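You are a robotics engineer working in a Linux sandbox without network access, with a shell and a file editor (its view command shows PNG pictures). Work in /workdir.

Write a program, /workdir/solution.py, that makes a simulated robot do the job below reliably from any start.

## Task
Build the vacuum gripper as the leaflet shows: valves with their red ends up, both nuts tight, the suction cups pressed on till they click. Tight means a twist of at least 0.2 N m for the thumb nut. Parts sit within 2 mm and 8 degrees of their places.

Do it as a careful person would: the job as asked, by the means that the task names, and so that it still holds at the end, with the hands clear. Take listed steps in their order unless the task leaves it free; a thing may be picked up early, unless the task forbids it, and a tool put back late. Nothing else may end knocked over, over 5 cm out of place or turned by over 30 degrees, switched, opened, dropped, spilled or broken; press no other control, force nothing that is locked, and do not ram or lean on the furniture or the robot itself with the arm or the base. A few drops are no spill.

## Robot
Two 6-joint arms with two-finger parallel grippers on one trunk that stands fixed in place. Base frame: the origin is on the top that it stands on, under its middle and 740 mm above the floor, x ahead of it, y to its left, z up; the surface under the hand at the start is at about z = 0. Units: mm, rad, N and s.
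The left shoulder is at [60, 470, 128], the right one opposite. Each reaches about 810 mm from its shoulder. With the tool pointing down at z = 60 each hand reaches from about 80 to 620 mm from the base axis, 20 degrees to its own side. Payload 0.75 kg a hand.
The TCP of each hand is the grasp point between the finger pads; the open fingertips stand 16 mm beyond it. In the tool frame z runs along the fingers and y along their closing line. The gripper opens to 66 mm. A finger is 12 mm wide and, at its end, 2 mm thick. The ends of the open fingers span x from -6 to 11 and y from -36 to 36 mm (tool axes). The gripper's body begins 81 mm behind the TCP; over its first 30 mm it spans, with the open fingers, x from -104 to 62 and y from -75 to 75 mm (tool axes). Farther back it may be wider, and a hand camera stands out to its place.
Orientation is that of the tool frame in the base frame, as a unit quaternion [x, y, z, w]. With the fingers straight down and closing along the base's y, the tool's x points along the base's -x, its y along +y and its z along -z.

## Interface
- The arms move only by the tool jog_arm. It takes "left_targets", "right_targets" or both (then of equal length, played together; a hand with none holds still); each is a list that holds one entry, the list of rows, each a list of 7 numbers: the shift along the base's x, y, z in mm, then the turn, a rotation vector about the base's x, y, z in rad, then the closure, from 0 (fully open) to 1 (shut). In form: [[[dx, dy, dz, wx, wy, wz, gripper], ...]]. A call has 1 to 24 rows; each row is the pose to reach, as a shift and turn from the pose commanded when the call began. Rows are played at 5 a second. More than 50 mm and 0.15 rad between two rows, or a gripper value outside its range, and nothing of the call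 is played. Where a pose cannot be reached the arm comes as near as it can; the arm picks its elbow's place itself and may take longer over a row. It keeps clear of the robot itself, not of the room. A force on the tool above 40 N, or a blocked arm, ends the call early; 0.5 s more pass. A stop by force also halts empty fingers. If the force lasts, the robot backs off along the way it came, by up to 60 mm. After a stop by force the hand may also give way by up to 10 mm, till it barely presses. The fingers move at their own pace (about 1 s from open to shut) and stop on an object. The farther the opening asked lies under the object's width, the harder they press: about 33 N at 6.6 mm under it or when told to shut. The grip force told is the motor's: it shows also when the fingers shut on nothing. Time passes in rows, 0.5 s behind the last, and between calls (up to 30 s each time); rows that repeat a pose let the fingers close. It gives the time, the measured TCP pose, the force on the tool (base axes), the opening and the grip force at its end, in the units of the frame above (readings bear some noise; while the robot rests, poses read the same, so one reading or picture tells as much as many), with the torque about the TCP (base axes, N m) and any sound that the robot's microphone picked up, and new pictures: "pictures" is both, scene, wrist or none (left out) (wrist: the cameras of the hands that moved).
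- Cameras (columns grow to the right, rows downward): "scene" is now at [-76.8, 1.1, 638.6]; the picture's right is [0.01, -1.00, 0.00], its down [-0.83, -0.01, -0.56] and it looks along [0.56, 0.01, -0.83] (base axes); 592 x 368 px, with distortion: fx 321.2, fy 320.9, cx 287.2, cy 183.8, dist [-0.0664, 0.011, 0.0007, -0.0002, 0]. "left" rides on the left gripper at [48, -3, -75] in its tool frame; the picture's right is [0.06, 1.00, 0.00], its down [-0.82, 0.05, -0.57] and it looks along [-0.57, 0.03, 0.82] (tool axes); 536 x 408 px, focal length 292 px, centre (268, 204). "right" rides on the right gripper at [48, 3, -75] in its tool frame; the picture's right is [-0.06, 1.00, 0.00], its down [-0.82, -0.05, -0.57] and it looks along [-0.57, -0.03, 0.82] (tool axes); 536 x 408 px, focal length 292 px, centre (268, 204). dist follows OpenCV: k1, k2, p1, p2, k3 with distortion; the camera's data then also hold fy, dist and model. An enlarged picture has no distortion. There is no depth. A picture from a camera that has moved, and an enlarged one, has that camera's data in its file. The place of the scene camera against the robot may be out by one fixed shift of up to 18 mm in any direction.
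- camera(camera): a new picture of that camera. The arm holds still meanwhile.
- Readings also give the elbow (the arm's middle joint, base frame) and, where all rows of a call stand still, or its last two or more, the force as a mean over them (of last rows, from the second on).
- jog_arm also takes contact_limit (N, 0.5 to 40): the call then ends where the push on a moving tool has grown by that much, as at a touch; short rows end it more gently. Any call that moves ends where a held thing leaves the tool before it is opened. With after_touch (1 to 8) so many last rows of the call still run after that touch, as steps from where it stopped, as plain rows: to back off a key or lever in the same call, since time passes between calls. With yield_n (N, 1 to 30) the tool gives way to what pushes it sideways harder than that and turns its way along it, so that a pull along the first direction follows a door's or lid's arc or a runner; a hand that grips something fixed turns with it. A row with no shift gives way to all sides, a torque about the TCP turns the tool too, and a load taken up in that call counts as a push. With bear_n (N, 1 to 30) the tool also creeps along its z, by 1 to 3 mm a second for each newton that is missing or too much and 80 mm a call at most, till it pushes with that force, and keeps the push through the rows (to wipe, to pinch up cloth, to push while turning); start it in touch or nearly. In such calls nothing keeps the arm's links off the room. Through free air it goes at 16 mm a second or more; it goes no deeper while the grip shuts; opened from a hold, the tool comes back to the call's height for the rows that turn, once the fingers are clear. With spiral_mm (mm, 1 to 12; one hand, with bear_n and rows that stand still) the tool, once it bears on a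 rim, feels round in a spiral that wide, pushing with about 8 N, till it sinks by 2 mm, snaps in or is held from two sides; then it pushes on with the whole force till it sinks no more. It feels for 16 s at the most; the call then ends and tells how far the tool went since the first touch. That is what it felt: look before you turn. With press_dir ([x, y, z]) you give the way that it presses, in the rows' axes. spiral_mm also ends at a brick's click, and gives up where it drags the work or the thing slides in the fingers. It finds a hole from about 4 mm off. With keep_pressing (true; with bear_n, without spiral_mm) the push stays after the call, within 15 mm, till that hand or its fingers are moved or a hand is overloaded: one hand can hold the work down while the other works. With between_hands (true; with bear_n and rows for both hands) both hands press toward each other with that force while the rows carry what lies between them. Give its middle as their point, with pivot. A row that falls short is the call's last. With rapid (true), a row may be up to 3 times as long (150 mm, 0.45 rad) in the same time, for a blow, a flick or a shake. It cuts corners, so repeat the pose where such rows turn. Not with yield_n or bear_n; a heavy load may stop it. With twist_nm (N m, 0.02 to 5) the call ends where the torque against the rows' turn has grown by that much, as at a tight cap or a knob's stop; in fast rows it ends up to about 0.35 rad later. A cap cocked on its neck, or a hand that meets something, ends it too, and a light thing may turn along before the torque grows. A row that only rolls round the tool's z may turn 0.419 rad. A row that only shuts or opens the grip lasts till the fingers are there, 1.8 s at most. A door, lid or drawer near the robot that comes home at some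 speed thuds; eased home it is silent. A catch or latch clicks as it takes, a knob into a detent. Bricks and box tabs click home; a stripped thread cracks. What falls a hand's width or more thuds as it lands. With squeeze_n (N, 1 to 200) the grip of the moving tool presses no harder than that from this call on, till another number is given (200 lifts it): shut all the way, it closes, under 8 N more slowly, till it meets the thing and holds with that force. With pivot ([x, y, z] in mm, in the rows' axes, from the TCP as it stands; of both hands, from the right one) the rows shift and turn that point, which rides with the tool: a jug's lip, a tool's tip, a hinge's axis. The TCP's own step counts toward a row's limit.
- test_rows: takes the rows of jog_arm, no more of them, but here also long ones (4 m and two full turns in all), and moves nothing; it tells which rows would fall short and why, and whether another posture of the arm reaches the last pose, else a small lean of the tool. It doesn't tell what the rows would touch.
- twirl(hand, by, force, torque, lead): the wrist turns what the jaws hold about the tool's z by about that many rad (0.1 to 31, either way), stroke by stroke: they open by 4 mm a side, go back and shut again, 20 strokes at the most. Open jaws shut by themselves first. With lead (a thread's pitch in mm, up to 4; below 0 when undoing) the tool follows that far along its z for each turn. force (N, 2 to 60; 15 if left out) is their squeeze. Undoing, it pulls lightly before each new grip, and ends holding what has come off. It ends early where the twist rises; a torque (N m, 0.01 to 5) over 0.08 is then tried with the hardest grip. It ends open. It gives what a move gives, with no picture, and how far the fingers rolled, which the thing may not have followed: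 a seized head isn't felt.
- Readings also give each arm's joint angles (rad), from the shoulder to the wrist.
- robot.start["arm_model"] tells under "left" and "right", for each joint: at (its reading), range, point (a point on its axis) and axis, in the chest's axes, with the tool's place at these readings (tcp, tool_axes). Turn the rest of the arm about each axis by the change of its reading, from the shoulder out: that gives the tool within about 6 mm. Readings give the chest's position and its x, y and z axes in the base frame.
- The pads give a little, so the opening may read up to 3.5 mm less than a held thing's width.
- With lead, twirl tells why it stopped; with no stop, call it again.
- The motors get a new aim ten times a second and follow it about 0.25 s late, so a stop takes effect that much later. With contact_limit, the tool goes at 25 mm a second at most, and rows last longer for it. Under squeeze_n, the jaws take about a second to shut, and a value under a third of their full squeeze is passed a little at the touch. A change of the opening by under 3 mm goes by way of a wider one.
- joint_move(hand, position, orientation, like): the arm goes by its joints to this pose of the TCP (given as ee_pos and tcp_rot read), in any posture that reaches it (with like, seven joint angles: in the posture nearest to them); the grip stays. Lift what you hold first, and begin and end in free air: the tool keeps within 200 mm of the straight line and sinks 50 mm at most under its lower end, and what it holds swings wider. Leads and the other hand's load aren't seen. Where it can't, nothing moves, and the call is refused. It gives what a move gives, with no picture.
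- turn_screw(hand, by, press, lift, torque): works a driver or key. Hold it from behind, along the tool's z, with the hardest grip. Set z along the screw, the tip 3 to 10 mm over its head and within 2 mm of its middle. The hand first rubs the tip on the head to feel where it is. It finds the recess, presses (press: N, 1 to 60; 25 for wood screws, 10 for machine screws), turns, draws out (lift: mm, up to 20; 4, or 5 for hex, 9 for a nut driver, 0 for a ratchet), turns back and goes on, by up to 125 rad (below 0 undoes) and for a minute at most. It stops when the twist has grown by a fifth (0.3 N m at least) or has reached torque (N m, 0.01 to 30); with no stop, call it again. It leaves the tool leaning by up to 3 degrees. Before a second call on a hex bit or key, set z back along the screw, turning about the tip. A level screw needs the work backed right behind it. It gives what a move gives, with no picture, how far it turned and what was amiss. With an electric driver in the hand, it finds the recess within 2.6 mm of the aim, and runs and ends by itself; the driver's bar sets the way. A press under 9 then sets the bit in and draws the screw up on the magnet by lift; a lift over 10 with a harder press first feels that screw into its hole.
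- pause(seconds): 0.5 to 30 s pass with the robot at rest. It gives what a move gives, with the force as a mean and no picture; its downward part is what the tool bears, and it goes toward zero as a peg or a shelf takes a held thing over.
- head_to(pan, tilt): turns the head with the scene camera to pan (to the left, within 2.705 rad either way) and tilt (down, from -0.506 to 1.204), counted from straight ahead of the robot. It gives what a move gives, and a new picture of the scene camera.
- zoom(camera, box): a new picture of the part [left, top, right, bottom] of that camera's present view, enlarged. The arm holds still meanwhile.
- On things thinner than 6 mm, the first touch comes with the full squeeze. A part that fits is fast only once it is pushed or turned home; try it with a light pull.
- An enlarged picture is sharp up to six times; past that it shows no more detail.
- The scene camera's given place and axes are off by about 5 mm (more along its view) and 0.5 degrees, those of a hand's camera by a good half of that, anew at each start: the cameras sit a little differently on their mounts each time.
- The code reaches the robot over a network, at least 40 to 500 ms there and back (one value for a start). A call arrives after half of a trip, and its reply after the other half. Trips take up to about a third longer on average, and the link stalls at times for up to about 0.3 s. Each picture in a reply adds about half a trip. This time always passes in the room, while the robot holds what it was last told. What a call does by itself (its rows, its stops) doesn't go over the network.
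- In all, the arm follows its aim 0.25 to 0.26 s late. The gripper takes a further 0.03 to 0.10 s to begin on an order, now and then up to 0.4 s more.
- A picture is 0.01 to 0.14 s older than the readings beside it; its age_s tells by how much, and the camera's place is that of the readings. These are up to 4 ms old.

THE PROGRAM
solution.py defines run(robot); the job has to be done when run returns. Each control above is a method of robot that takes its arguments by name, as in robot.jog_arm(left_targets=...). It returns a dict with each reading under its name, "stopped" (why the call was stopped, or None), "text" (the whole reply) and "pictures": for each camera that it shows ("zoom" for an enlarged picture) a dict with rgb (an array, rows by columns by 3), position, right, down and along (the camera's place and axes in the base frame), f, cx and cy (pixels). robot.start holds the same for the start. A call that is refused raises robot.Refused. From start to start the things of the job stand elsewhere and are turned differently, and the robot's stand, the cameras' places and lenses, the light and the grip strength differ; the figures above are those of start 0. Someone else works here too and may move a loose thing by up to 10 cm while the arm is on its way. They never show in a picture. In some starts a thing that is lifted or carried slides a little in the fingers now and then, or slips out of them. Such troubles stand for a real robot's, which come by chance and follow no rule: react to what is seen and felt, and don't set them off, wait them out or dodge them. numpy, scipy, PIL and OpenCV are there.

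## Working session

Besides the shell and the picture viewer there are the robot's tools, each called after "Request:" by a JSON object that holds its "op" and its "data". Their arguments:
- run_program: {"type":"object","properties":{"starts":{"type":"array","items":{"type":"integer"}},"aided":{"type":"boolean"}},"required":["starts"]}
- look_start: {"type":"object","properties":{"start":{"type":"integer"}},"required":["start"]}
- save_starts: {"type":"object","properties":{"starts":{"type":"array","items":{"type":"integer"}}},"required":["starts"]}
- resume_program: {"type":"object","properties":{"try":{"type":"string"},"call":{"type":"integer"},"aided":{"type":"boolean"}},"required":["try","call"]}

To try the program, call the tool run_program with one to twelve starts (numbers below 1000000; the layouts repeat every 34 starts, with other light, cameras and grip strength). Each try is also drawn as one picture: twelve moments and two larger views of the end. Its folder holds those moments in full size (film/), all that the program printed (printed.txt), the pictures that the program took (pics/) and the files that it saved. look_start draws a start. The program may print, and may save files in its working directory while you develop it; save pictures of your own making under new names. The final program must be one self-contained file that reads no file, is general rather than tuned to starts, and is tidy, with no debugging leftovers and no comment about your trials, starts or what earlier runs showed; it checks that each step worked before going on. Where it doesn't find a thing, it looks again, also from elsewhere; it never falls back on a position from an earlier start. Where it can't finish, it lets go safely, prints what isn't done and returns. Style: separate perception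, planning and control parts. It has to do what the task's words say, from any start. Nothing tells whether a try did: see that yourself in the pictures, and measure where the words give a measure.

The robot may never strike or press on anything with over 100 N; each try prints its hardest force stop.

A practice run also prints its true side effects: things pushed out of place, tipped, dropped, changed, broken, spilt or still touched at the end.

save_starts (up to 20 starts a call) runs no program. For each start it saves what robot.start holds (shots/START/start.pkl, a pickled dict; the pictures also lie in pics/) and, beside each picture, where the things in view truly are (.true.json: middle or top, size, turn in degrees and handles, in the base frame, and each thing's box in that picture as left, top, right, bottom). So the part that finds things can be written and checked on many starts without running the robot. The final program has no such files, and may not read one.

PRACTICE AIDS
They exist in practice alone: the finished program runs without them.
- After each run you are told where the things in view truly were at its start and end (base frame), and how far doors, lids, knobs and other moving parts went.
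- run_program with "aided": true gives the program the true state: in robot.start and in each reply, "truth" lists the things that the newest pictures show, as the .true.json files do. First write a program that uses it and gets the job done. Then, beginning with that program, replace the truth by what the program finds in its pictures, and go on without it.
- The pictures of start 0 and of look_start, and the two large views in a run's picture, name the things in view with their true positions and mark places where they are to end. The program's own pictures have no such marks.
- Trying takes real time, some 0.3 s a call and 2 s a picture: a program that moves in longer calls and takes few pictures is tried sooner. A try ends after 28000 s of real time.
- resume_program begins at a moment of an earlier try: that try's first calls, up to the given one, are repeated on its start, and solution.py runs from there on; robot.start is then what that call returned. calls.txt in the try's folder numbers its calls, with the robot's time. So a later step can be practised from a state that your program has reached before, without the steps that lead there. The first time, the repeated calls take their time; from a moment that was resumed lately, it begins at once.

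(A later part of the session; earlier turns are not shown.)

```bash
cd /workdir && cat src/c2_finding.py
```

```text
def stitched(tiles):
    """One picture from enlarged pictures that share a camera."""
    f = np.mean([tile.f for tile in tiles])
    low = np.min([-tile.centre / tile.f for tile in tiles], axis=0) * f
    high = np.max([(tile.size - tile.centre) / tile.f for tile in tiles], axis=0) * f
    size = tuple(int(n) for n in high - low)
    total, weight = np.zeros((size[1], size[0], 3), np.float32), np.zeros(size[::-1], np.float32)
    for tile in tiles:
        scale = f / tile.f
        warp = np.c_[scale * np.eye(2), -low - 0.5 - scale * (tile.centre - 0.5)]
        inner = cv2.distanceTransform(np.pad(np.ones(tile.size[::-1] - 2, np.uint8), 1),
                                      cv2.DIST_C, 3) ** 2
        share = cv2.warpAffine(inner, warp, size)
        total += cv2.warpAffine(tile.rgb, warp, size, flags=cv2.INTER_CUBIC) * share[..., None]
        weight += share
    axes = tiles[0].read_pose
    picture = Picture(dict(rgb=total / np.maximum(weight, 1e-6)[..., None], f=f, cx=-low[0],
                           cy=-low[1], position=axes[:3, 3], right=axes[:3, 0], down=axes[:3, 1],
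                           along=axes[:3, 2]), tiles[0].tone)
    picture.covered[weight < 1] = 1
    return picture


def edge_maps(image, shown):
    """For eight directions, how clearly an edge runs across each near each pixel."""
    gradients = [cv2.Sobel(np.log(image + 10), cv2.CV_32F, *order) / 8 for order in ((1, 0), (0, 1))]
    maps = []
    for angle in np.arange(8) * np.pi / 8:
        c, s = float(np.cos(angle)), float(np.sin(angle))
        across = np.linalg.norm(gradients[0] * c + gradients[1] * s, axis=2)
        along = np.linalg.norm(gradients[1] * c - gradients[0] * s, axis=2)
        edges = np.clip((across - along) / 0.05, 0, 1) * shown
        edges = cv2.GaussianBlur(cv2.dilate(edges, np.ones((2, 2))), (0, 0), 1.0)
        maps.append(edges - cv2.blur(edges, (15, 15)))
    return maps


def search_large(picture, kind, poses, extent, cell):
    """Slides each of the poses, which share a place, over a view from above by up to `extent`
    along x and y. Gives the poses at which edges and colour agree best with the kind."""
    level = carry(poses[0], (0, 0, min(kind.height, 10) if kind is not HOUSING else 23))[2]
    middle, slide, rim = poses[0][:2, 3], (np.array(extent) / cell).astype(int), int(150 / cell)
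    x, y = (middle[i] + cell * np.arange(-slide[i] - rim, slide[i] + rim + 1) for i in (0, 1))
    pixels = picture.pixel(np.dstack([*np.meshgrid(x, y), np.full((len(y), len(x)), level)]))
    shown = cv2.erode(picture.shows(pixels).astype(np.float32), np.ones((3, 3)))
    blur = 0.4 * cell * picture.f / length(picture.pose[:3, 3] - poses[0][:3, 3])
    maps = edge_maps(picture.sample(cv2.GaussianBlur(picture.smooth, (0, 0), blur), pixels), shown)
    spots = np.array([(*port, 12) for port in PORTS] if kind is PLATE else
                     [(x, y, 3) for x in (-100, 0, 100) for y in (-50, 50)])
    if kind.colour:
        colour = shown * picture.sample(picture.colour(kind.colour).astype(np.float32), pixels)
        maps.append(10 * (cv2.blur(colour, (5, 5)) - (kind is PLATE) * cv2.blur(colour, (17, 17))))

    def flat(points):
        return (picture.on_level(picture.pixel(points), level)[:, :2] - middle) / cell + rim

    found = []
    for pose in poses:
        points, tangents = (column[::3] for column in kind.shape.contour(picture.view_of(pose)))
        places = flat(carry(pose, points))
        run = flat(carry(pose, points + tangents)) - places
        channels = np.round(np.arctan2(run[:, 0], -run[:, 1]) / (np.pi / 8)) % 8
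        marks = np.c_[channels, places]
        if kind.colour:
            marks = np.r_[marks, np.c_[np.full(len(spots), 8), flat(carry(pose, spots))]]
        score = np.zeros(2 * slide[::-1] + 1, np.float32)
        for channel, column, row in np.round(marks).astype(int).clip(0, 2 * rim):
            score += maps[channel][row:row + score.shape[0], column:column + score.shape[1]]
        _, best, _, place = cv2.minMaxLoc(score)
        found.append((best, shifted(pose, (*(cell * (place - slide)), 0))))
    return [pose for _, pose in sorted(found, key=lambda entry: -entry[0])]


LOOSE = np.array([10, 10, 10, 0.08, 0.08, 0.08])


def find_large(picture, kind, poses, extent, cell=2.5, spread=LOOSE):
    """The best fit of the housing, gasket or plate among the results of a search."""
    reach = 4.5 * picture.f / length(picture.pose[:3, 3] - poses[0][:3, 3])
    fits = [fit_shape(picture, kind.shape, picture.view_of(pose), spread, max(reach, 4))
            for pose in search_large(picture, kind, poses, extent, cell)[:4]]
    best = max(fits, key=lambda fit: fit.matched)
    for factor in (2, 1, 3):
        if best.share < 0.88:
            again = fit_shape(picture, kind.shape, best.view, spread, max(factor * reach, 4))
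            best = max(best, again, key=lambda fit: fit.matched)
    return best


def find_anywhere(picture, kind, level):
    """Looks for the housing, gasket or plate all over the bench, then again where it may be."""
    if kind is not GASKET:
        picture = copy.copy(picture)
        picture.covered = picture.covered | cv2.morphologyEx(
            picture.colour(GASKET.colour), cv2.MORPH_OPEN, np.ones((9, 9)))
    turn = 2 * np.pi if kind is HOUSING else np.pi
    poses = [upright(280, 0, level, yaw) for yaw in np.arange(0, turn, 0.06)]
    tried, fits = [], []
    for rough in search_large(picture, kind, poses, (280, 520), 3.5):
        if len(tried) < 3 and not any(map(is_sure, fits)) and all(
                length((rough - other)[:2, 3]) > 40 for other in tried):
            tried.append(rough)
            fits.append(find_near(picture, kind, rough, 15, flips=(0, np.pi)) if kind is HOUSING
                        else find_leaning(picture, kind, rough, 15))
    return max(fits, key=lambda fit: (is_sure(fit), fit.merit))


def find_near(picture, kind, pose, extent, flips=(0,), spread=LOOSE):
    poses = [pose @ upright(0, 0, 0, flip + yaw)
             for flip in flips for yaw in np.linspace(-0.09, 0.09, 7)]
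    return find_large(picture, kind, poses, (extent, extent), spread=spread)


def find_leaning(picture, kind, pose, extent):
    """Looks near a pose for the gasket or the plate, which may lean on something."""
    best = find_near(picture, kind, pose, extent)
    toward_camera = picture.pose[:3, 3] - pose[:3, 3]
    for lean, bearing in itertools.product((0.1, 0.25, 0.45), np.arange(4) * np.pi / 2):
        if best.share < 0.88:
            leaning = pose @ pose_of(turn=lean * about_z(bearing)[:, 1])
            sunk = max(-carry(leaning, kind.shape.corners)[:, 2].min(), 0)
            leaning = shifted(leaning, sunk * toward_camera / toward_camera[2])
            best = max(best, find_near(picture, kind, leaning, extent), key=lambda fit: fit.merit)
    return best


def is_sure(fit, least=60):
    return fit.matched >= least and fit.share > 0.7


def outlines_of(picture, shape, pose):
    return [picture.pixel(carry(pose, solid.corners)) for solid in shape.solids]


def stencil(outlines, middle, half):
    """A square picture around a pixel with the outlines filled in."""
    inside = np.zeros((2 * half + 1, 2 * half + 1), np.uint8)
    for outline in outlines:
        hull = cv2.convexHull((16 * (0.97 * (outline - middle) + half)).astype(np.int32))
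        cv2.fillConvexPoly(inside, hull, 1, shift=4)
    return inside


def window(image, middle, half, border=0):
    """The square of the image around a pixel, filled with `border` beyond the image."""
    move = np.float32([[1, 0, half - int(middle[0])], [0, 1, half - int(middle[1])]])
    return cv2.warpAffine(image, move, (2 * half + 1,) * 2, flags=cv2.INTER_NEAREST,
                          borderValue=border)


def leaning_poses(kind, lean):
    """The ways in which a part with this lean touches the level z = 0, with its middle over the
    origin."""
    if 0 < lean < np.pi:
        spins, yaws = (0, np.pi / 2)[:len(kind.widths)], np.arange(20) * np.pi / 10
    else:
        spins, yaws = [0], [0] if kind.is_round else np.arange(12) * np.pi / 12
    for spin, yaw in itertools.product(spins, yaws):
        turn = about_z(yaw) @ about_y(lean) @ about_z(spin)
        x, y, _ = turn[:, 2] * kind.height / 2
        yield pose_of((-x, -y, -(kind.shape.corners @ turn[2]).min()), turn)


def marker_agreement(picture, part, marker):
    """How well the marker's colour shows where it should on a part, and nowhere else on it."""
    kind, view = part.kind, picture.view_of(part.pose)
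    whole, expected, body = (picture.mask_of(shape, view)
                             for shape in (kind.shape, kind.marker.shape, kind.marker.body))
    if kind.marker.is_behind(inverse(view)[:3, 3]):
        expected &= 1 - body
    if kind is NUT and part.rest == "upright":      # its collar is in the shade
        whole = body
    x, y, width, height = cv2.boundingRect(whole)
    area = np.s_[max(y - 1, 0):y + height + 1, max(x - 1, 0):x + width + 1]
    near = np.ones((2 * int(1.5 * picture.f / view[2, 3] + 0.5) + 1,) * 2, np.uint8)
    inner = cv2.erode(whole[area], near) & (1 - picture.covered[area])
    seen, expected = marker[area], expected[area]
    agreed = (seen & cv2.dilate(expected, near)) + (expected & cv2.dilate(seen, near))
    slack = 0.03 * inner.sum() + 1
    return float(((agreed * inner).sum() + slack) / (((seen + expected) * inner).sum() + slack))


def match_silhouette(picture, kind, rest, mask, pixel, slide, level):
    """Slides a resting pose about a pixel to where its silhouette best fills the mask."""
    middle = carry(rest, (0, 0, kind.height / 2))
    outlines = outlines_of(picture, kind.shape,
                           shifted(rest, picture.on_level(pixel, level + middle[2]) - middle))
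    half = int(min(1.3 * max(abs(outline - pixel).max() for outline in outlines), 300)) + 3
    inside = stencil(outlines, pixel, half)
    around = cv2.dilate(inside, np.ones((half // 5 * 2 + 3,) * 2)) - inside
    seen = 1 - window(picture.covered, pixel, half + slide, 1).astype(np.float32)
    filled = window(mask, pixel, half + slide) * seen
    within, beside, visible = (
        cv2.matchTemplate(image, template.astype(np.float32), cv2.TM_CCORR)
        for image, template in ((filled, inside), (filled, around), (seen, inside)))
    score = within / np.maximum(visible, 0.75 * inside.sum()) - 0.6 * beside / around.sum()
    _, value, _, place = cv2.minMaxLoc(score)
    spot = picture.on_level(np.floor(pixel) + 0.5 + place - slide, level + middle[2])
    return Part(kind, shifted(rest, spot - middle), value)


def best_silhouette(picture, kind, mask, marker, pixel, slide, level):
    """The part near a pixel in the resting pose that best explains the colours there."""
    best = Part(kind, np.eye(4), -1.0)
    for lean, doubt in ((0, 0), (np.pi, 0.06), (kind.lying, 0.08)):
        if best.score > 0.9:
            break
        parts = [match_silhouette(picture, kind, pose, mask, pixel, slide, level)
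                 for pose in leaning_poses(kind, lean)]
        for part in sorted(parts, key=lambda part: -part.score)[:6]:
            part.score -= doubt
            if kind.marker:
                part.score -= 0.3 * (1 - marker_agreement(picture, part, marker))
            best = max(best, part, key=lambda part: part.score)
    return best


def find_small(picture, kind, level=0.0):
    """All parts of a kind that rest on the given level in the picture, the clearest first."""
    mask = picture.colour(kind.colour)
    marker = picture.colour(kind.marker.colour) if kind.marker else None
    if kind is EJECTOR:
        mask |= marker & cv2.morphologyEx(mask, cv2.MORPH_CLOSE, np.ones((31, 31)))
    elif kind is NUT:
        mask |= cv2.dilate(marker, np.ones((3, 3))) & cv2.dilate(mask, np.ones((31, 31)))
    mask = cv2.morphologyEx(mask, cv2.MORPH_CLOSE, np.ones((3, 3)))
    mask = cv2.morphologyEx(mask, cv2.MORPH_OPEN, np.ones((3, 3)))
    picture = copy.copy(picture)
    _, _, blobs, centres = cv2.connectedComponentsWithStats(mask & (1 - picture.covered))
    found = []
    for (_, _, width, height, area), pixel in zip(blobs[1:], centres[1:] + 0.5):
        spot = picture.on_level(pixel, level)
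        expected = (kind.widths[0] * picture.f / length(spot - picture.pose[:3, 3])) ** 2
        if not 0.3 * expected < area < 8 * expected or not -60 < spot[0] < 750:
            continue
        for _ in range(1 + int(area / expected / 0.9)):
            part = best_silhouette(picture, kind, mask, marker, pixel, max(width, height) // 2,
                                   level)
            if part.score < 0.4:
                break
            found.append(part)
            picture.cover(kind.shape, part.pose, 1)
    return sorted(found, key=lambda part: -part.score)


def fit_part(picture, kind, pose, spread, reach=6.0, frame=None):
    """Fits a part near a pose. Gives its pose and the fit."""
    fit = fit_shape(picture, kind.shape, picture.view_of(pose), spread, reach, kind.tint,
                    kind.grain, frame)
    return picture.pose @ fit.view, fit


def refined(picture, part):
    """A resting small part, placed exactly by its edges."""
    rise, give = (2.5 if part.foot > 5 else 1.2), (0.03 if part.is_astray else 0.005)
    spin = 0.01 if part.kind.is_round and part.rest != "lying" else 0.2
    pose, fit = fit_part(picture, part.kind, part.pose, (3, 3, rise, give, give, spin),
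                         frame=pose_of(part.pose[:3, 3]))
    show("sight " + part.kind.name, picture, (part.kind.shape, fit.view))
    trace("   refined", (pose - part.pose)[:3, 3], fit.matched, fit.visible)
    return Part(part.kind, pose if fit.share > 0.5 else part.pose, fit.share, seen_closely=True)


def find_held(picture, kind, tool, held):
    """A part's pose in the tool's frame, near `held` or slid from there between the fingers.
    None if the picture doesn't bear out any."""
    top = carry(held, (0, 0, kind.height))
    sways = (0, -0.2, 0.2) if kind.has_thin_rim else (0,)
    spread = (2, 0.4, 2.5, 0.08 if kind.has_thin_rim else 0.004, 0.08, 0.004)
    found, to_beat = None, 0.5
    for swing, down, sway in itertools.product((0, -0.2, 0.2, -0.45, 0.45), (0, -5, 5), sways):
        slid = pose_of((0, 0, down)) @ turn_about(top, (sway, swing, 0)) @ held
        pose, fit = fit_part(picture, kind, tool @ slid, spread, 8,
                             tool @ pose_of(top + (0, 0, down)))
        if fit.share > to_beat and fit.matched > 15:
            found, to_beat = inverse(tool) @ pose, fit.share + 0.05
            best = fit  # dev
        to_beat = max(to_beat, 0.67)
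        if to_beat > 0.88:
            break
    trace("   held", kind.name, *(() if found is None else (carry(found, (0, 0, kind.height)) - top, difference(found, held)[3:] * 57, best.matched, best.visible)))
    show("held " + kind.name, picture, (kind.shape, picture.view_of(tool @ (held if found is None else found))))
    return found


def bench_share(picture, spot, radius):
    """How much of a circle on the bench shows the bare bench or a stand."""
    pixels = picture.pixel(ring(spot[0], spot[1], 0, radius))
    return float(picture.sample(picture.colour("bench, wood"), pixels[None]).mean())


def blobs_of(picture, colour, closing):
    """The convex outlines, in pixels, of the regions of a colour, the largest first."""
    mask = picture.colour(colour) & (1 - picture.covered)
    mask = cv2.morphologyEx(mask, cv2.MORPH_OPEN, np.ones((3, 3)))
    mask = cv2.morphologyEx(mask, cv2.MORPH_CLOSE, np.ones((closing, closing)))
    outlines, _ = cv2.findContours(mask, cv2.RETR_EXTERNAL, cv2.CHAIN_APPROX_SIMPLE)
    outlines = sorted(outlines, key=cv2.contourArea, reverse=True)
    return [cv2.convexHull(outline)[:, 0] + 0.5 for outline in outlines if len(outline) > 3]


def find_prisms(picture, colour, height, least_area):
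    """Upright bodies of a colour and height, such as bins and stands."""
    prisms = []
    for outline in blobs_of(picture, colour, 5):
        foot, top = (picture.on_level(outline, z)[:, :2].astype(np.float32) for z in (0, height))
        area, corners = cv2.intersectConvexConvex(foot, top)
        if least_area < area < 60000 and corners[:, 0, 0].min() > -50:
            corners = cv2.approxPolyDP(corners, 2.0, True)[:, 0]
            prisms.append(Shape(bulk=[[(x, y, z) for x, y in corners for z in (0, height)]]))
    return prisms


def find_stands(picture):
    """The stands; of one that is partly hidden, the piece that shows."""
    stands = []
    for prism in find_prisms(picture, STAND.colour, STAND_HEIGHT, 1500):
        middle, sides, angle = cv2.minAreaRect(prism.corners[:, :2].astype(np.float32))
        pose = upright(*middle, 0, np.radians(angle + 90 * np.argmax(sides)))
        pose, fit = fit_part(picture, STAND, pose, (8, 8, 1, 0.003, 0.003, 0.05), 10)
        trace("   stand", np.array(sides), pose[:3, 3], fit.matched, fit.visible)
        if is_sure(fit, 150):
            prism = Shape(bulk=[carry(pose, solid.corners) for solid in STAND.shape.solids])
        stands.append(prism)
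    return stands


LEAFLET_LEAN, LEAFLET_HEIGHT, WALL_GAP, BIN_HEIGHT = 0.26, 300.0, 225.0, 75.0


def find_leaflet(picture):
    """The leaflet that leans at the back of the bench, and the wall behind it."""
    for outline in blobs_of(picture, "white", 9)[:3]:
        foot = picture.on_level(outline, 0)
        if foot[:, 0].min() < 400 or np.ptp(foot[:, 1]) < 250:
            continue
        front = foot[foot[:, 0] < foot[:, 0].min() + 100]
        ends = front[[np.argmin(front[:, 0] + sign * front[:, 1]) for sign in (1, -1)]]
        across = ends[1] - ends[0]
        frame = upright(*ends.mean(axis=0), np.arctan2(-across[0], across[1]))
        sheet = pose_of(turn=about_y(LEAFLET_LEAN))
        return [Shape(bulk=[carry(frame @ sheet, block(5, 0, 10, length(across), 0, LEAFLET_HEIGHT))]),
                Shape(bulk=[carry(frame, block(WALL_GAP + 25, 0, 50, 1500, 0, 800))])]
    return []


def find_furniture(picture):
    """The leaflet, the wall and the bins."""
    return find_leaflet(picture) + find_prisms(picture, "red", BIN_HEIGHT, 2500)


def is_in_the_way(shape, picture):
    """Whether a piece of furniture may hide parts or be taken for them: a bin, or the leaflet's
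    printed side."""
    height = shape.corners[:, 2].max()
    if BIN_HEIGHT < height <= LEAFLET_HEIGHT:
        return picture.pose[0, 3] < shape.corners[:, 0].mean()
    return height <= BIN_HEIGHT


def without(picture, parts, shapes=()):
    """The picture with parts and other shapes left out."""
    picture = copy.copy(picture)
    for part in parts:
        picture.cover(part.kind.shape, part.pose, 3)
    for shape in shapes:
        picture.cover(shape, np.eye(4), 8)
    return picture


KNOBS = {PLATE: Shape(bulk=[solid.corners for solid in PLATE.shape.outlined]),
         HOUSING: Shape(bulk=[AIR_FITTING])}
RAISED_LEVELS = (7.0, 15.0, 22.0, 31.0, 39.0, 47.0)


def find_parts(picture, kind, layout, raised=False):
    """The loose parts of a kind that the layout doesn't know yet, the clearest first.
    If `raised`, small ones may also rest on the assembly or on something else."""
    if kind not in SMALL_KINDS:
        fit = find_anywhere(picture, kind, STAND_HEIGHT)
        return [Part(kind, picture.pose @ fit.view, fit.share)] if is_sure(fit) else []
    large = [part for part in layout.built + layout.loose if part.kind not in SMALL_KINDS]
    others = [part for part in layout.loose
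              if part.kind in SMALL_KINDS and part.kind is not kind and part.score > 0.65]
    picture = without(picture, layout.exposed + others,
                      [shape for shape in layout.furniture if is_in_the_way(shape, picture)]
                      + [layout.trunk])
    room = Obstacles(layout.furniture + [layout.trunk], [])
    found = [part for part in find_small(without(picture, large), kind)
             if abs(part.middle[1]) < 580 and bench_share(picture, part.middle, 32) > 0.25
             and room.distances(part.middle[None])[0] > 6]
    if raised:
        for part in large:
            if part.kind in KNOBS:
                picture.cover(KNOBS[part.kind], part.pose, 3)
        for level in (0.0,) + RAISED_LEVELS:
            for part in find_small(picture, kind, level):
                rise = min(np.subtract(layout.levels_under(part.middle, kind), level), key=abs)
                if abs(rise) < 4.5 and (
                        level > 0 or Obstacles([], large).distances(part.middle[None])[0] < 30):
                    sight = part.middle - picture.pose[:3, 3]
                    found.append(Part(kind, shifted(part.pose, rise * sight / sight[2]), part.score))
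    distinct = []
    for part in sorted(found, key=lambda part: -part.score):
        apart = [length(np.cross(other.middle - part.middle, unit(part.middle - picture.pose[:3, 3])))
                 for other in distinct]
        if min(apart, default=np.inf) > 11 and not any(map(part.is_near, layout.loose)):
            distinct.append(part)
    return distinct


def find_again(picture, part, layout):
    """A loose part as a hand's camera shows it, at or near its last place; None if it's gone."""
    kind = part.kind
    if kind not in SMALL_KINDS:
        fit = find_leaning(picture, kind, part.pose, 20)
        show("sight " + kind.name, picture, (kind.shape, fit.view))
        trace("   refined", fit.matched, fit.visible)
        return Part(kind, picture.pose @ fit.view, fit.share, True) if is_sure(fit) else None
    if part.seen_closely and part.is_astray:
        found = refined(picture, part)
        if found.score > 0.7:
            return found
    for raised, reach in ((part.is_astray, 15), (True, 130)):
        found = [other for other in find_parts(picture, kind, layout, raised)
                 if length((other.middle - part.middle)[:2]) < reach and other.score > 0.5]
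        if found:
            return refined(picture, min(found, key=lambda other: length(other.middle - part.middle)))
    show("missing " + kind.name, picture, (kind.shape, picture.view_of(part.pose)))
    found = refined(picture, part)
    return found if found.score > 0.85 else None


def find_layer(picture, kind, pose):
    """The gasket or the plate near a pose, in the scene camera's picture; None if unclear."""
    found, fit = fit_part(picture, kind, pose, (3, 3, 1.5, 0.01, 0.01, 0.02), 7)
    trace("   layer", difference(found, pose) * [1, 1, 1, 57, 57, 57], fit.matched, fit.visible)
    show("layer", picture, (kind.shape, fit.view))
    return found if fit.share > 0.6 else None


def shows_seated(picture, seat, layout):
    """Whether the picture shows a part in its seat."""
    if picture is None:
        return False
    kind, pose = seat.kind, layout.assembly @ seat.pose
    shape = copy.copy(kind.shape)
    if kind in SMALL_KINDS:
        around = layout.exposed + [Part(layout.top.kind, layout.assembly @ layout.top.pose)]
        shape.solids = shape.solids + [
            Solid(carry(inverse(pose) @ part.pose, solid.corners))
            for part in around for solid in part.kind.shape.solids
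            if part.kind is not PLATE or solid not in PLATE.shape.outlined]
    fit = fit_shape(picture, shape, picture.view_of(pose), (2, 2, 2, 0.02, 0.02, 0.02), 7,
                    kind.tint, kind.grain)
    found = picture.pose @ fit.view
    miss = difference(found, pose)
    trace("   in seat", miss * [1, 1, 1, 57, 57, 57], fit.matched, fit.visible)
    show("seated " + kind.name, picture, (shape, fit.view))
    return (fit.share > 0.55 and fit.matched > 15 and length(miss[:2]) < 4 and abs(miss[2]) < 3.5
            and length(miss[3:5]) < (0.1 if kind in SMALL_KINDS else 0.03))
```

```bash
cd /workdir && cat src/c3_calibration.py src/d_planning.py
```

```text
class ArmModel:
    """Where the hand and its camera truly are at given joint readings.

    `errors` holds, in units of their likely size, the joints' offsets, their give under the
    arm's weight, and the shift and turn of the camera on its mount.
    """
    LIKELY = np.r_[[0.03] * 6, 0.003, 0.003, 0.02, 0.02, [3.0] * 3, [0.005] * 3]

    def __init__(self, kinematics, read_mount):
        self.kinematics = kinematics
        self.read_mount = read_mount
        self.errors = np.zeros(len(self.LIKELY))
        self.fingers_at = None

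    def joint_errors(self, joints):
        errors = self.errors * self.LIKELY
        return errors[:6] + np.r_[0, errors[6:10], 0] * self.kinematics.weight_torques(joints)

    @property
    def mount(self):
        """The camera's pose on the last link."""
        errors = (self.errors * self.LIKELY)[10:]
        return pose_of(self.read_mount[:3, 3] + errors[:3],
                       pose_of(turn=errors[3:])[:3, :3] @ self.read_mount[:3, :3])

    @property
    def finger_shift(self):
        """The grasp point on the last link, as the camera shows it."""
        return np.zeros(3) if self.fingers_at is None else carry(self.mount, self.fingers_at)

    def last_link(self, joints):
        return self.kinematics.forward(joints + self.joint_errors(joints))

    def camera(self, joints):
        return self.last_link(joints) @ self.mount

    def tool(self, joints):
        return self.last_link(joints) @ pose_of(self.finger_shift)

    def joints_for(self, tool):
        """The readings at which the tool has the given pose; None if it is out of reach."""
        true = self.kinematics.solve(tool @ pose_of(-self.finger_shift))
        return None if true is None else true - self.joint_errors(true - self.joint_errors(true))


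def find_fingers(picture, model, opening):
    """Where the grasp point lies in the hand camera's frame; None if the fingers are unclear."""
    view = inverse(model.mount) @ pose_of(model.finger_shift)
    shape = Shape(finger_ends(opening))
    picture = copy.copy(picture)
    picture.covered = np.zeros_like(picture.covered)
    picture.covered[int(picture.project(carry(view, (0, 0, -18)))[1]):] = 1
    spread = np.array([5, 5, 5, 1e-4, 1e-4, 1e-4])
    for reach in (8, 4):
        fit = fit_shape(picture, shape, view, spread, reach, DARK, 0.6)
        view = fit.view
    return view[:3, 3] if fit.share > 0.4 else None


def whitening(fit, camera):
    """Weights for the shift and turn by which a camera pose misses the one that a fit gives."""
    to_camera = motion_map(shifted(camera @ fit.view, -camera[:3, 3]))
    scatter = to_camera @ np.linalg.inv(fit.information) @ to_camera.T
    return np.linalg.cholesky(np.linalg.inv(scatter + np.diag([0.4] * 3 + [0.002] * 3) ** 2)).T


def calibrate(models, sightings, housing):
    """Sets the arms' errors from sightings (model, joints, fit) of the housing, and gives the
    housing's pose. `housing` is where the scene camera puts it."""
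    weights = [whitening(fit, model.camera(joints)) for model, joints, fit in sightings]

    def housing_at(values):
        return upright(*(housing[:2, 3] + 12 * values[:2]), 0, yaw_of(housing) + 0.02 * values[2])

    def misses(values):
        for model, errors in zip(models, np.split(values[3:], len(models))):
            model.errors = errors
        pose = housing_at(values)
        return np.concatenate([values] + [
            weight @ difference(model.camera(joints), pose @ inverse(fit.view))
            for (model, joints, fit), weight in zip(sightings, weights)])

    start = np.concatenate([np.zeros(3)] + [model.errors for model in models])
    values = least_squares(misses, start, loss="soft_l1", f_scale=3.0, max_nfev=12).x
    misses(values)
    return housing_at(values)


# ======================================================================================
# Planning
# ======================================================================================

FINGERS_DOWN = np.diag([-1.0, 1.0, -1.0])
LONGEST_STRETCH = 0.985     # of the straight arm
HOVER = 40.0                # of the hand over the place where it takes a part
FINGER_GAPS = {7.0: 0.0, 4.0: 2.0, 2.5: 6.0}    # on each side of a part to be taken, and their costs
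RELEASE_GAP = 3.0           # on each side of a part that they let go
SEATING_TILT = 0.62         # the most that the fingers lean on a part that goes into its seat
STEEPEST_SLANT = 0.52       # of the line along which the fingers close
TILTS = np.radians([0, 8, -8, 16, -16, 24, -24, 32, -32])
TURNING_TILTS = np.radians([40, -40, 47, -47, 75, -75, 90, -90, 135, -135, 142, -142, 180])


class Setback(Exception):
    """A step has not gone as planned."""


def tool_down(position, yaw, tilt=0.0):
    """The fingers point down and close across `yaw`; a tilt makes them point along it."""
    return pose_of(position, about_z(yaw) @ FINGERS_DOWN @ about_y(-tilt))


def surface_points(corners, spacing):
    """Points on the edges and across the faces of a convex body."""
    corners = np.asarray(corners, float)
    points = []
    for triangle in ConvexHull(corners).simplices:
        for start, end in itertools.combinations(corners[triangle], 2):
            points.append(np.linspace(start, end, int(length(end - start) / spacing) + 2))
    points = np.concatenate(points)
    return points[np.unique(np.round(points / spacing * 2), axis=0, return_index=True)[1]]


FINGER_POINTS = np.concatenate([surface_points(corners, 6.0) for corners in whole_fingers(0.01)])
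BODY_POINTS = np.concatenate([surface_points(corners, 20.0) for corners in HAND_BODY])


def hand_points(opening):
    aside = np.sign(FINGER_POINTS) * (0, min(opening, FULL_OPENING) / 2, 0)
    return np.r_[FINGER_POINTS + aside, BODY_POINTS]


def posture_cost(model, tool):
    """How awkward a pose is for an arm; infinite if the arm can't work there."""
    kinematics, joints = model.kinematics, model.joints_for(tool)
    if joints is None or joints[4] < 0.3 or (
            np.minimum(joints - kinematics.limits[:, 0], kinematics.limits[:, 1] - joints).min()
            < 0.12):
        return np.inf
    stretch = np.cos((joints[2] - kinematics.bend) / 2)
    if stretch > LONGEST_STRETCH:
        return np.inf
    return 30 * max(stretch - 0.92, 0) + 0.15 * abs(joints[5]) + 0.5 * abs(joints[3])


def remoteness(model, point):
    """A rough measure of how hard it is for an arm to work at a point."""
    return (max(length(point[:2] - model.kinematics.shoulder[:2]) - 500, 0) / 100) ** 2


@dataclass
class Hold:
    """One way to hold a part: the tool's pose in the part's frame, and the width between the
    fingers."""
    tool: np.ndarray
    width: float

    @property
    def tilt(self):
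        return np.pi - lean_of(self.tool)


def top_holds(kind, depth):
    """The holds in which a part can go into its seat."""
    for tilt, (side, width) in itertools.product(TILTS, enumerate(kind.widths)):
        level = kind.height - depth + 4 * abs(np.sin(tilt))
        aside = (kind is not NUT) * PAD_MIDDLE + 4 * np.sin(tilt)
        yield Hold(tool_down((0, 0, level), np.pi / 2 * (1 - side), tilt)
                   @ pose_of((-aside, 0, -FINGERTIP)), width)


def side_holds(kind, tilts):
    """The fingers lean far on a part, and take it by its waist or by its collar."""
    grips = [(kind.waist, side, width) for side, width in enumerate(kind.widths)]
    for tilt in tilts:
        by_collar = [(4.0, 0, kind.collar)] if kind.collar and abs(tilt) > 1 else []
        for level, side, width in grips + by_collar:
            yield Hold(tool_down((0, 0, level), np.pi / 2 * (1 - side), tilt)
                       @ pose_of((-PAD_MIDDLE, 0, min(0.25 * width, 9) - FINGERTIP)), width)


def end_holds(kind):
    """The fingers take a lying part by its two ends."""
    spins = [0] if kind.is_round else np.arange(12) * np.pi / 12
    for spin, side in itertools.product(spins, () if kind.has_thin_rim else (-1, 1)):
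        tool = upright(0, 0, kind.height / 2, spin) @ pose_of(turn=(side * np.pi / 2, 0, 0))
        yield Hold(tool @ pose_of((-PAD_MIDDLE, 0, 4 - FINGERTIP)), kind.height)


def like_poses(kind, pose):
    """The poses in which a part looks the same."""
    count = 24 if kind.is_round else 2
    return [pose @ upright(0, 0, 0, 2 * np.pi * k / count) for k in range(count)]


def best_stance(model, hold, poses, gap, obstacles, bound=COLLISION, roll=None):
    """The cost and the pose, among the given ones of a part, in which an arm best holds it.
    The hand must be able to rise from there, and should need to turn little from `roll`."""
    options = []
    for pose in poses:
        tool = pose @ hold.tool
        slant = abs(tool[2, 1])
        if slant < STEEPEST_SLANT and tool[2, 2] < -0.55:
            cost = posture_cost(model, shifted(tool, (0, 0, 30))) + 15 * slant
            if cost < bound:
                cost += posture_cost(model, tool)
            if cost < bound:
                turn = 0 if roll is None else abs(model.joints_for(tool)[5] - roll)
                options.append((cost + 0.2 * turn, pose))
    best, points = (bound, None), hand_points(hold.width + 2 * gap)
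    for cost, pose in sorted(options, key=lambda option: option[0]):
        if cost < best[0]:
            cost += obstacles.crowding(carry(pose @ hold.tool, points))
            best = min(best, (cost, pose), key=lambda option: option[0])
    return best


@dataclass
class Stroke:
    """The wrist's roll from `first` to `last` over a stud, and the tool's pose at the first."""
    first: float
    last: float
    tool: np.ndarray

    def at(self, roll):
        return self.tool @ upright(0, 0, 0, roll - self.first)


def nut_grip(layout, seat):
    """Where the grasp point stays while the fingers run a nut down its stud."""
    return carry(layout.assembly @ seat.pose, (0, 0, 11 + FINGERTIP))


def plan_stroke(model, layout, seat):
    """The widest free roll of the upright tool over a nut's seat; None if that is too little."""
    base = tool_down(nut_grip(layout, seat), 0.0)
    obstacles = layout.obstacles(Part(NUT, layout.assembly @ seat.pose))
    joints = model.joints_for(base)
    if joints is None:
        return None
    points, run, widest = hand_points(NUT.widths[0] + 12), [], []
    for roll in np.linspace(-2.4, 2.4, 25):
        tool = base @ upright(0, 0, 0, roll - joints[5])
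        free = (posture_cost(model, shifted(tool, (0, 0, 25))) < np.inf
                and obstacles.gaps(carry(tool, points)).min() > 5)
        run = run + [(roll, tool)] if free else []
        widest = max(widest, run, key=len)
    return Stroke(widest[0][0], widest[-1][0], widest[0][1]) if len(widest) > 8 else None


def seated_poses(model, hold, layout, seat):
    """The poses in which an arm can bring a part to its seat in a given hold."""
    pose = layout.assembly @ seat.pose
    if seat.kind is not NUT:
        return like_poses(seat.kind, pose) if hold.tilt < SEATING_TILT else []
    if hold.tilt > 0.06 or length(hold.tool[:2, 3]) > 2.5:
        return []
    stroke = plan_stroke(model, layout, seat)
    if stroke is None:
        return []
    return [pose @ upright(0, 0, 0, yaw_of(stroke.tool) - yaw_of(pose @ hold.tool))]


def free_spots(models, layout, part, seat, count=6):
    """Open places on the bench near a part, within easy reach of the arm next to its seat."""
    spots = np.array([(x, y, 10.0) for x in range(90, 520, 25) for y in range(-400, 401, 25)])
    giver, taker = (min(models.values(), key=lambda model: length(model.kinematics.shoulder - point))
                    for point in (part.middle, (layout.assembly @ seat.pose)[:3, 3]))
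    room = layout.obstacles(part).distances(spots)
    costs = [-min(free, 80) / 25 + COLLISION * (free < 35) + length(spot - part.middle) / 250
             + remoteness(giver, spot) + 8 * remoteness(taker, spot)
             for spot, free in zip(spots, room)]
    chosen = []
    for index in np.argsort(costs):
        spot = spots[index] * (1, 1, 0)
        if len(chosen) < count and all(length(spot - other) > 50 for other in chosen) and (
                posture_cost(taker, tool_down(spot + 80 * UP, 0.0)) < np.inf):
            chosen.append(spot)
    return chosen


def is_easy_to_turn(model, part, obstacles):
    """Whether the hand can come at a part slantwise to turn it toward standing, with room to
    spare."""
    tilt = np.radians(40 if part.rest == "lying" else 142)
    poses = like_poses(part.kind, part.pose)
    return any(best_stance(model, hold, poses, 8.0, obstacles, 8.0)[1] is not None
               for hold in side_holds(part.kind, (tilt, -tilt)))


def bench_poses(models, kind, lean, rest, spots, obstacles):
    """The poses with a given lean in which to put a part down. It drops from there to the lean
    `rest`, in which it must stand or be easy to turn."""
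    poses = []
    for spot, (pose, resting) in itertools.product(
            spots, zip(leaning_poses(kind, lean), itertools.cycle(leaning_poses(kind, rest)))):
        part = Part(kind, shifted(resting, spot))
        if rest == 0 or any(is_easy_to_turn(model, part, obstacles) for model in models.values()):
            poses += like_poses(kind, shifted(pose, spot))
    return poses


def destinations(models, layout, part, seat):
    """Where a part may go next, best first: to its seat, or to the bench for a new hold.
    Each is a function that gives the part's poses there for an arm and a hold."""
    yield partial(seated_poses, layout=layout, seat=seat)
    kind = part.kind
    if kind in SMALL_KINDS:
        spots, obstacles = free_spots(models, layout, part, seat), layout.obstacles(part)
        for lean, rest in (0, 0), (0.2, 0), (kind.lying,) * 2, (1.85, kind.lying), (np.pi, np.pi):
            poses = bench_poses(models, kind, lean, rest, spots, obstacles)
            yield lambda model, hold, poses=poses: poses


@dataclass
class Pickup:
    """How an arm takes a part, which it sees as having the pose `source`, for a seat."""
    arm: str
    part: Part
    source: np.ndarray
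    hold: Hold
    gap: float
    seat: Seat


def plan_pickup(models, layout, part, seat):
    """The best way to take a part on toward its seat; None if there is none."""
    kind, obstacles = part.kind, layout.obstacles(part)
    sources = like_poses(kind, part.pose)
    depth = kind.grip_depth if kind is not GASKET else min(kind.grip_depth, part.middle[2] + 1)
    holds = list(top_holds(kind, depth))
    if part.rest != "upright" and kind in SMALL_KINDS:
        holds += [*side_holds(kind, TURNING_TILTS), *end_holds(kind)]
    stances = []
    for hold, name, gap in itertools.product(holds, models, FINGER_GAPS):
        cost, source = best_stance(models[name], hold, sources, gap, obstacles)
        if source is not None:
            lean = max(np.pi - lean_of(source @ hold.tool), min(hold.tilt, SEATING_TILT))
            stances.append((cost + 5 * lean + FINGER_GAPS[gap],
                            Pickup(name, part, source, hold, gap, seat)))
    stances.sort(key=lambda stance: stance[0])
    for targets in destinations(models, layout, part, seat):
        bound, best = COLLISION, None
        for cost, pickup in stances:
            if cost < bound:
                model = models[pickup.arm]
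                placing, target = best_stance(
                    model, pickup.hold, targets(model, pickup.hold), RELEASE_GAP, obstacles,
                    bound - cost, model.joints_for(pickup.source @ pickup.hold.tool)[5])
                if target is not None:
                    bound, best = cost + placing, pickup
        if best is not None:
            return best
    return None


def plan_next_pickup(models, layout, kind):
    """Shares out the loose parts of a kind among their open seats, and plans for the first pair.
    Parts that rest on the assembly come first, then the pairs that need the longest reach.
    None if no hand can take any."""
    parts, seats = [part for part in layout.loose if part.kind is kind], layout.open_seats(kind)
    places = [(layout.assembly @ seat.pose)[:3, 3] for seat in seats]
    effort = np.array([[min(remoteness(model, part.middle) + remoteness(model, place)
                            for model in models.values()) for place in places] for part in parts])
    blocks = 100 * np.array([[length((part.middle - place)[:2]) < 25 for place in places]
                             for part in parts])
    pairs = zip(*linear_sum_assignment(effort - blocks))
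    for row, column in sorted(pairs, key=lambda pair: -(effort + blocks)[pair]):
        pickup = plan_pickup(models, layout, parts[row], seats[column])
        if pickup is not None:
            return pickup
    return None


@dataclass
class Load:
    """A part in a hand."""
    part: Part              # as it lay before it was taken
    seat: Seat
    taken_at: np.ndarray    # the tool's pose
    held: np.ndarray        # its pose in the tool's frame
    width: float
    opening: float          # as read when it was taken
    tries: int = 0          # to bring it over its place
    misses: int = 0         # of its seat
    may_seat: bool = True   # otherwise it is to be put down again

    @property
    def hold(self):
        return Hold(inverse(self.held), self.width)


def plan_placing(models, arm, layout, load, roll):
    """Where an arm puts its load: whether in its seat, and in what pose.
    If there is no better place, the hand goes back to where it took the part."""
    obstacles, part, hold = layout.obstacles(), load.part, load.hold
    for rank, targets in enumerate(destinations(models, layout, part, load.seat)):
        if rank > 0 or load.may_seat:
            _, target = best_stance(models[arm], hold, targets(models[arm], hold), RELEASE_GAP,
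                                    obstacles, roll=roll)
            if target is not None:
                return rank == 0, target
    back = Part(part.kind, load.taken_at @ load.held)
    return False, shifted(back.pose, (part.foot - back.foot) * UP)


def plan_view(models, layout, point, height):
    """The arm and the tool's pose with which to look down on a point."""
    best, obstacles = (COLLISION, None, None), layout.obstacles()
    poses = [upright(*point[:2], height, yaw) for yaw in np.arange(12) * np.pi / 6]
    for tilt, (name, model) in itertools.product(TILTS[TILTS >= 0], models.items()):
        hold = Hold(tool_down((0, 0, 0), 0, tilt) @ pose_of((0.3 * height, 0, 0)), FULL_OPENING)
        cost, pose = best_stance(model, hold, poses, 0, obstacles, best[0] - 5 * tilt)
        if pose is not None:
            best = (cost + 5 * tilt, name, pose @ hold.tool)
    return best[1:]


def within_reach(model, tool):
    """The joints for a pose, drawn in toward the shoulder as far as the arm's length needs."""
    inward = unit((model.kinematics.shoulder - tool[:3, 3]) * (1, 1, 0))
    for distance in range(0, 400, 4):
        joints = model.joints_for(shifted(tool, distance * inward))
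        if joints is not None and np.cos((joints[2] - model.kinematics.bend) / 2) < 0.993:
            return joints
    raise Setback("a pose lies beyond the arm's reach")


def straight_path(model, start, goal, step, turn_step=0.1):
    """Joints along a straight line of the tool."""
    change = difference(goal, start)
    count = int(max(length(change[:3]) / step, length(change[3:]) / turn_step)) + 1
    return [within_reach(model, between(start, goal, k / count)) for k in range(1, count + 1)]


def plan_route(model, joints, goal, points, obstacles, step):
    """Joints along a way that rises, crosses over everything and comes down on the goal.
    `points` lie on the hand and on what it holds."""
    start = model.tool(joints)
    hangs = max(pose[2, 3] - carry(pose, points)[:, 2].min() for pose in (start, goal))
    best = (-np.inf, None)
    for level, draw_in in itertools.product((60, 80, 105, 150), (0, 60, 140)):
        tops = [shifted(pose, (0, 0, max(level + hangs - pose[2, 3], 0))) for pose in (start, goal)]
        first, last = (within_reach(model, top) for top in tops)
        count = int(max(length(tops[1][:3, 3] - tops[0][:3, 3]) / step * 1.2,
                        abs(last - first).max() / 0.1)) + 1
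        across = []
        for share in np.linspace(0, 1, count + 1):
            pose = model.tool(first + share * (last - first))
            inward = unit((model.kinematics.shoulder - pose[:3, 3]) * (1, 1, 0))
            pose[:3, 3] += draw_in * np.sin(np.pi * share) * inward
            pose[2, 3] = tops[0][2, 3] + share * (tops[1][2, 3] - tops[0][2, 3])
            across.append(pose)
        room = min(obstacles.gaps(carry(pose, points)).min() for pose in across)
        if room > best[0] + 1:
            best = (room, tops, across)
        if room >= 17:
            break
    _, tops, across = best
    return (straight_path(model, start, tops[0], step)
            + [within_reach(model, pose) for pose in across]
            + [within_reach(model, tops[1])] + straight_path(model, tops[1], goal, 0.6 * step))
```

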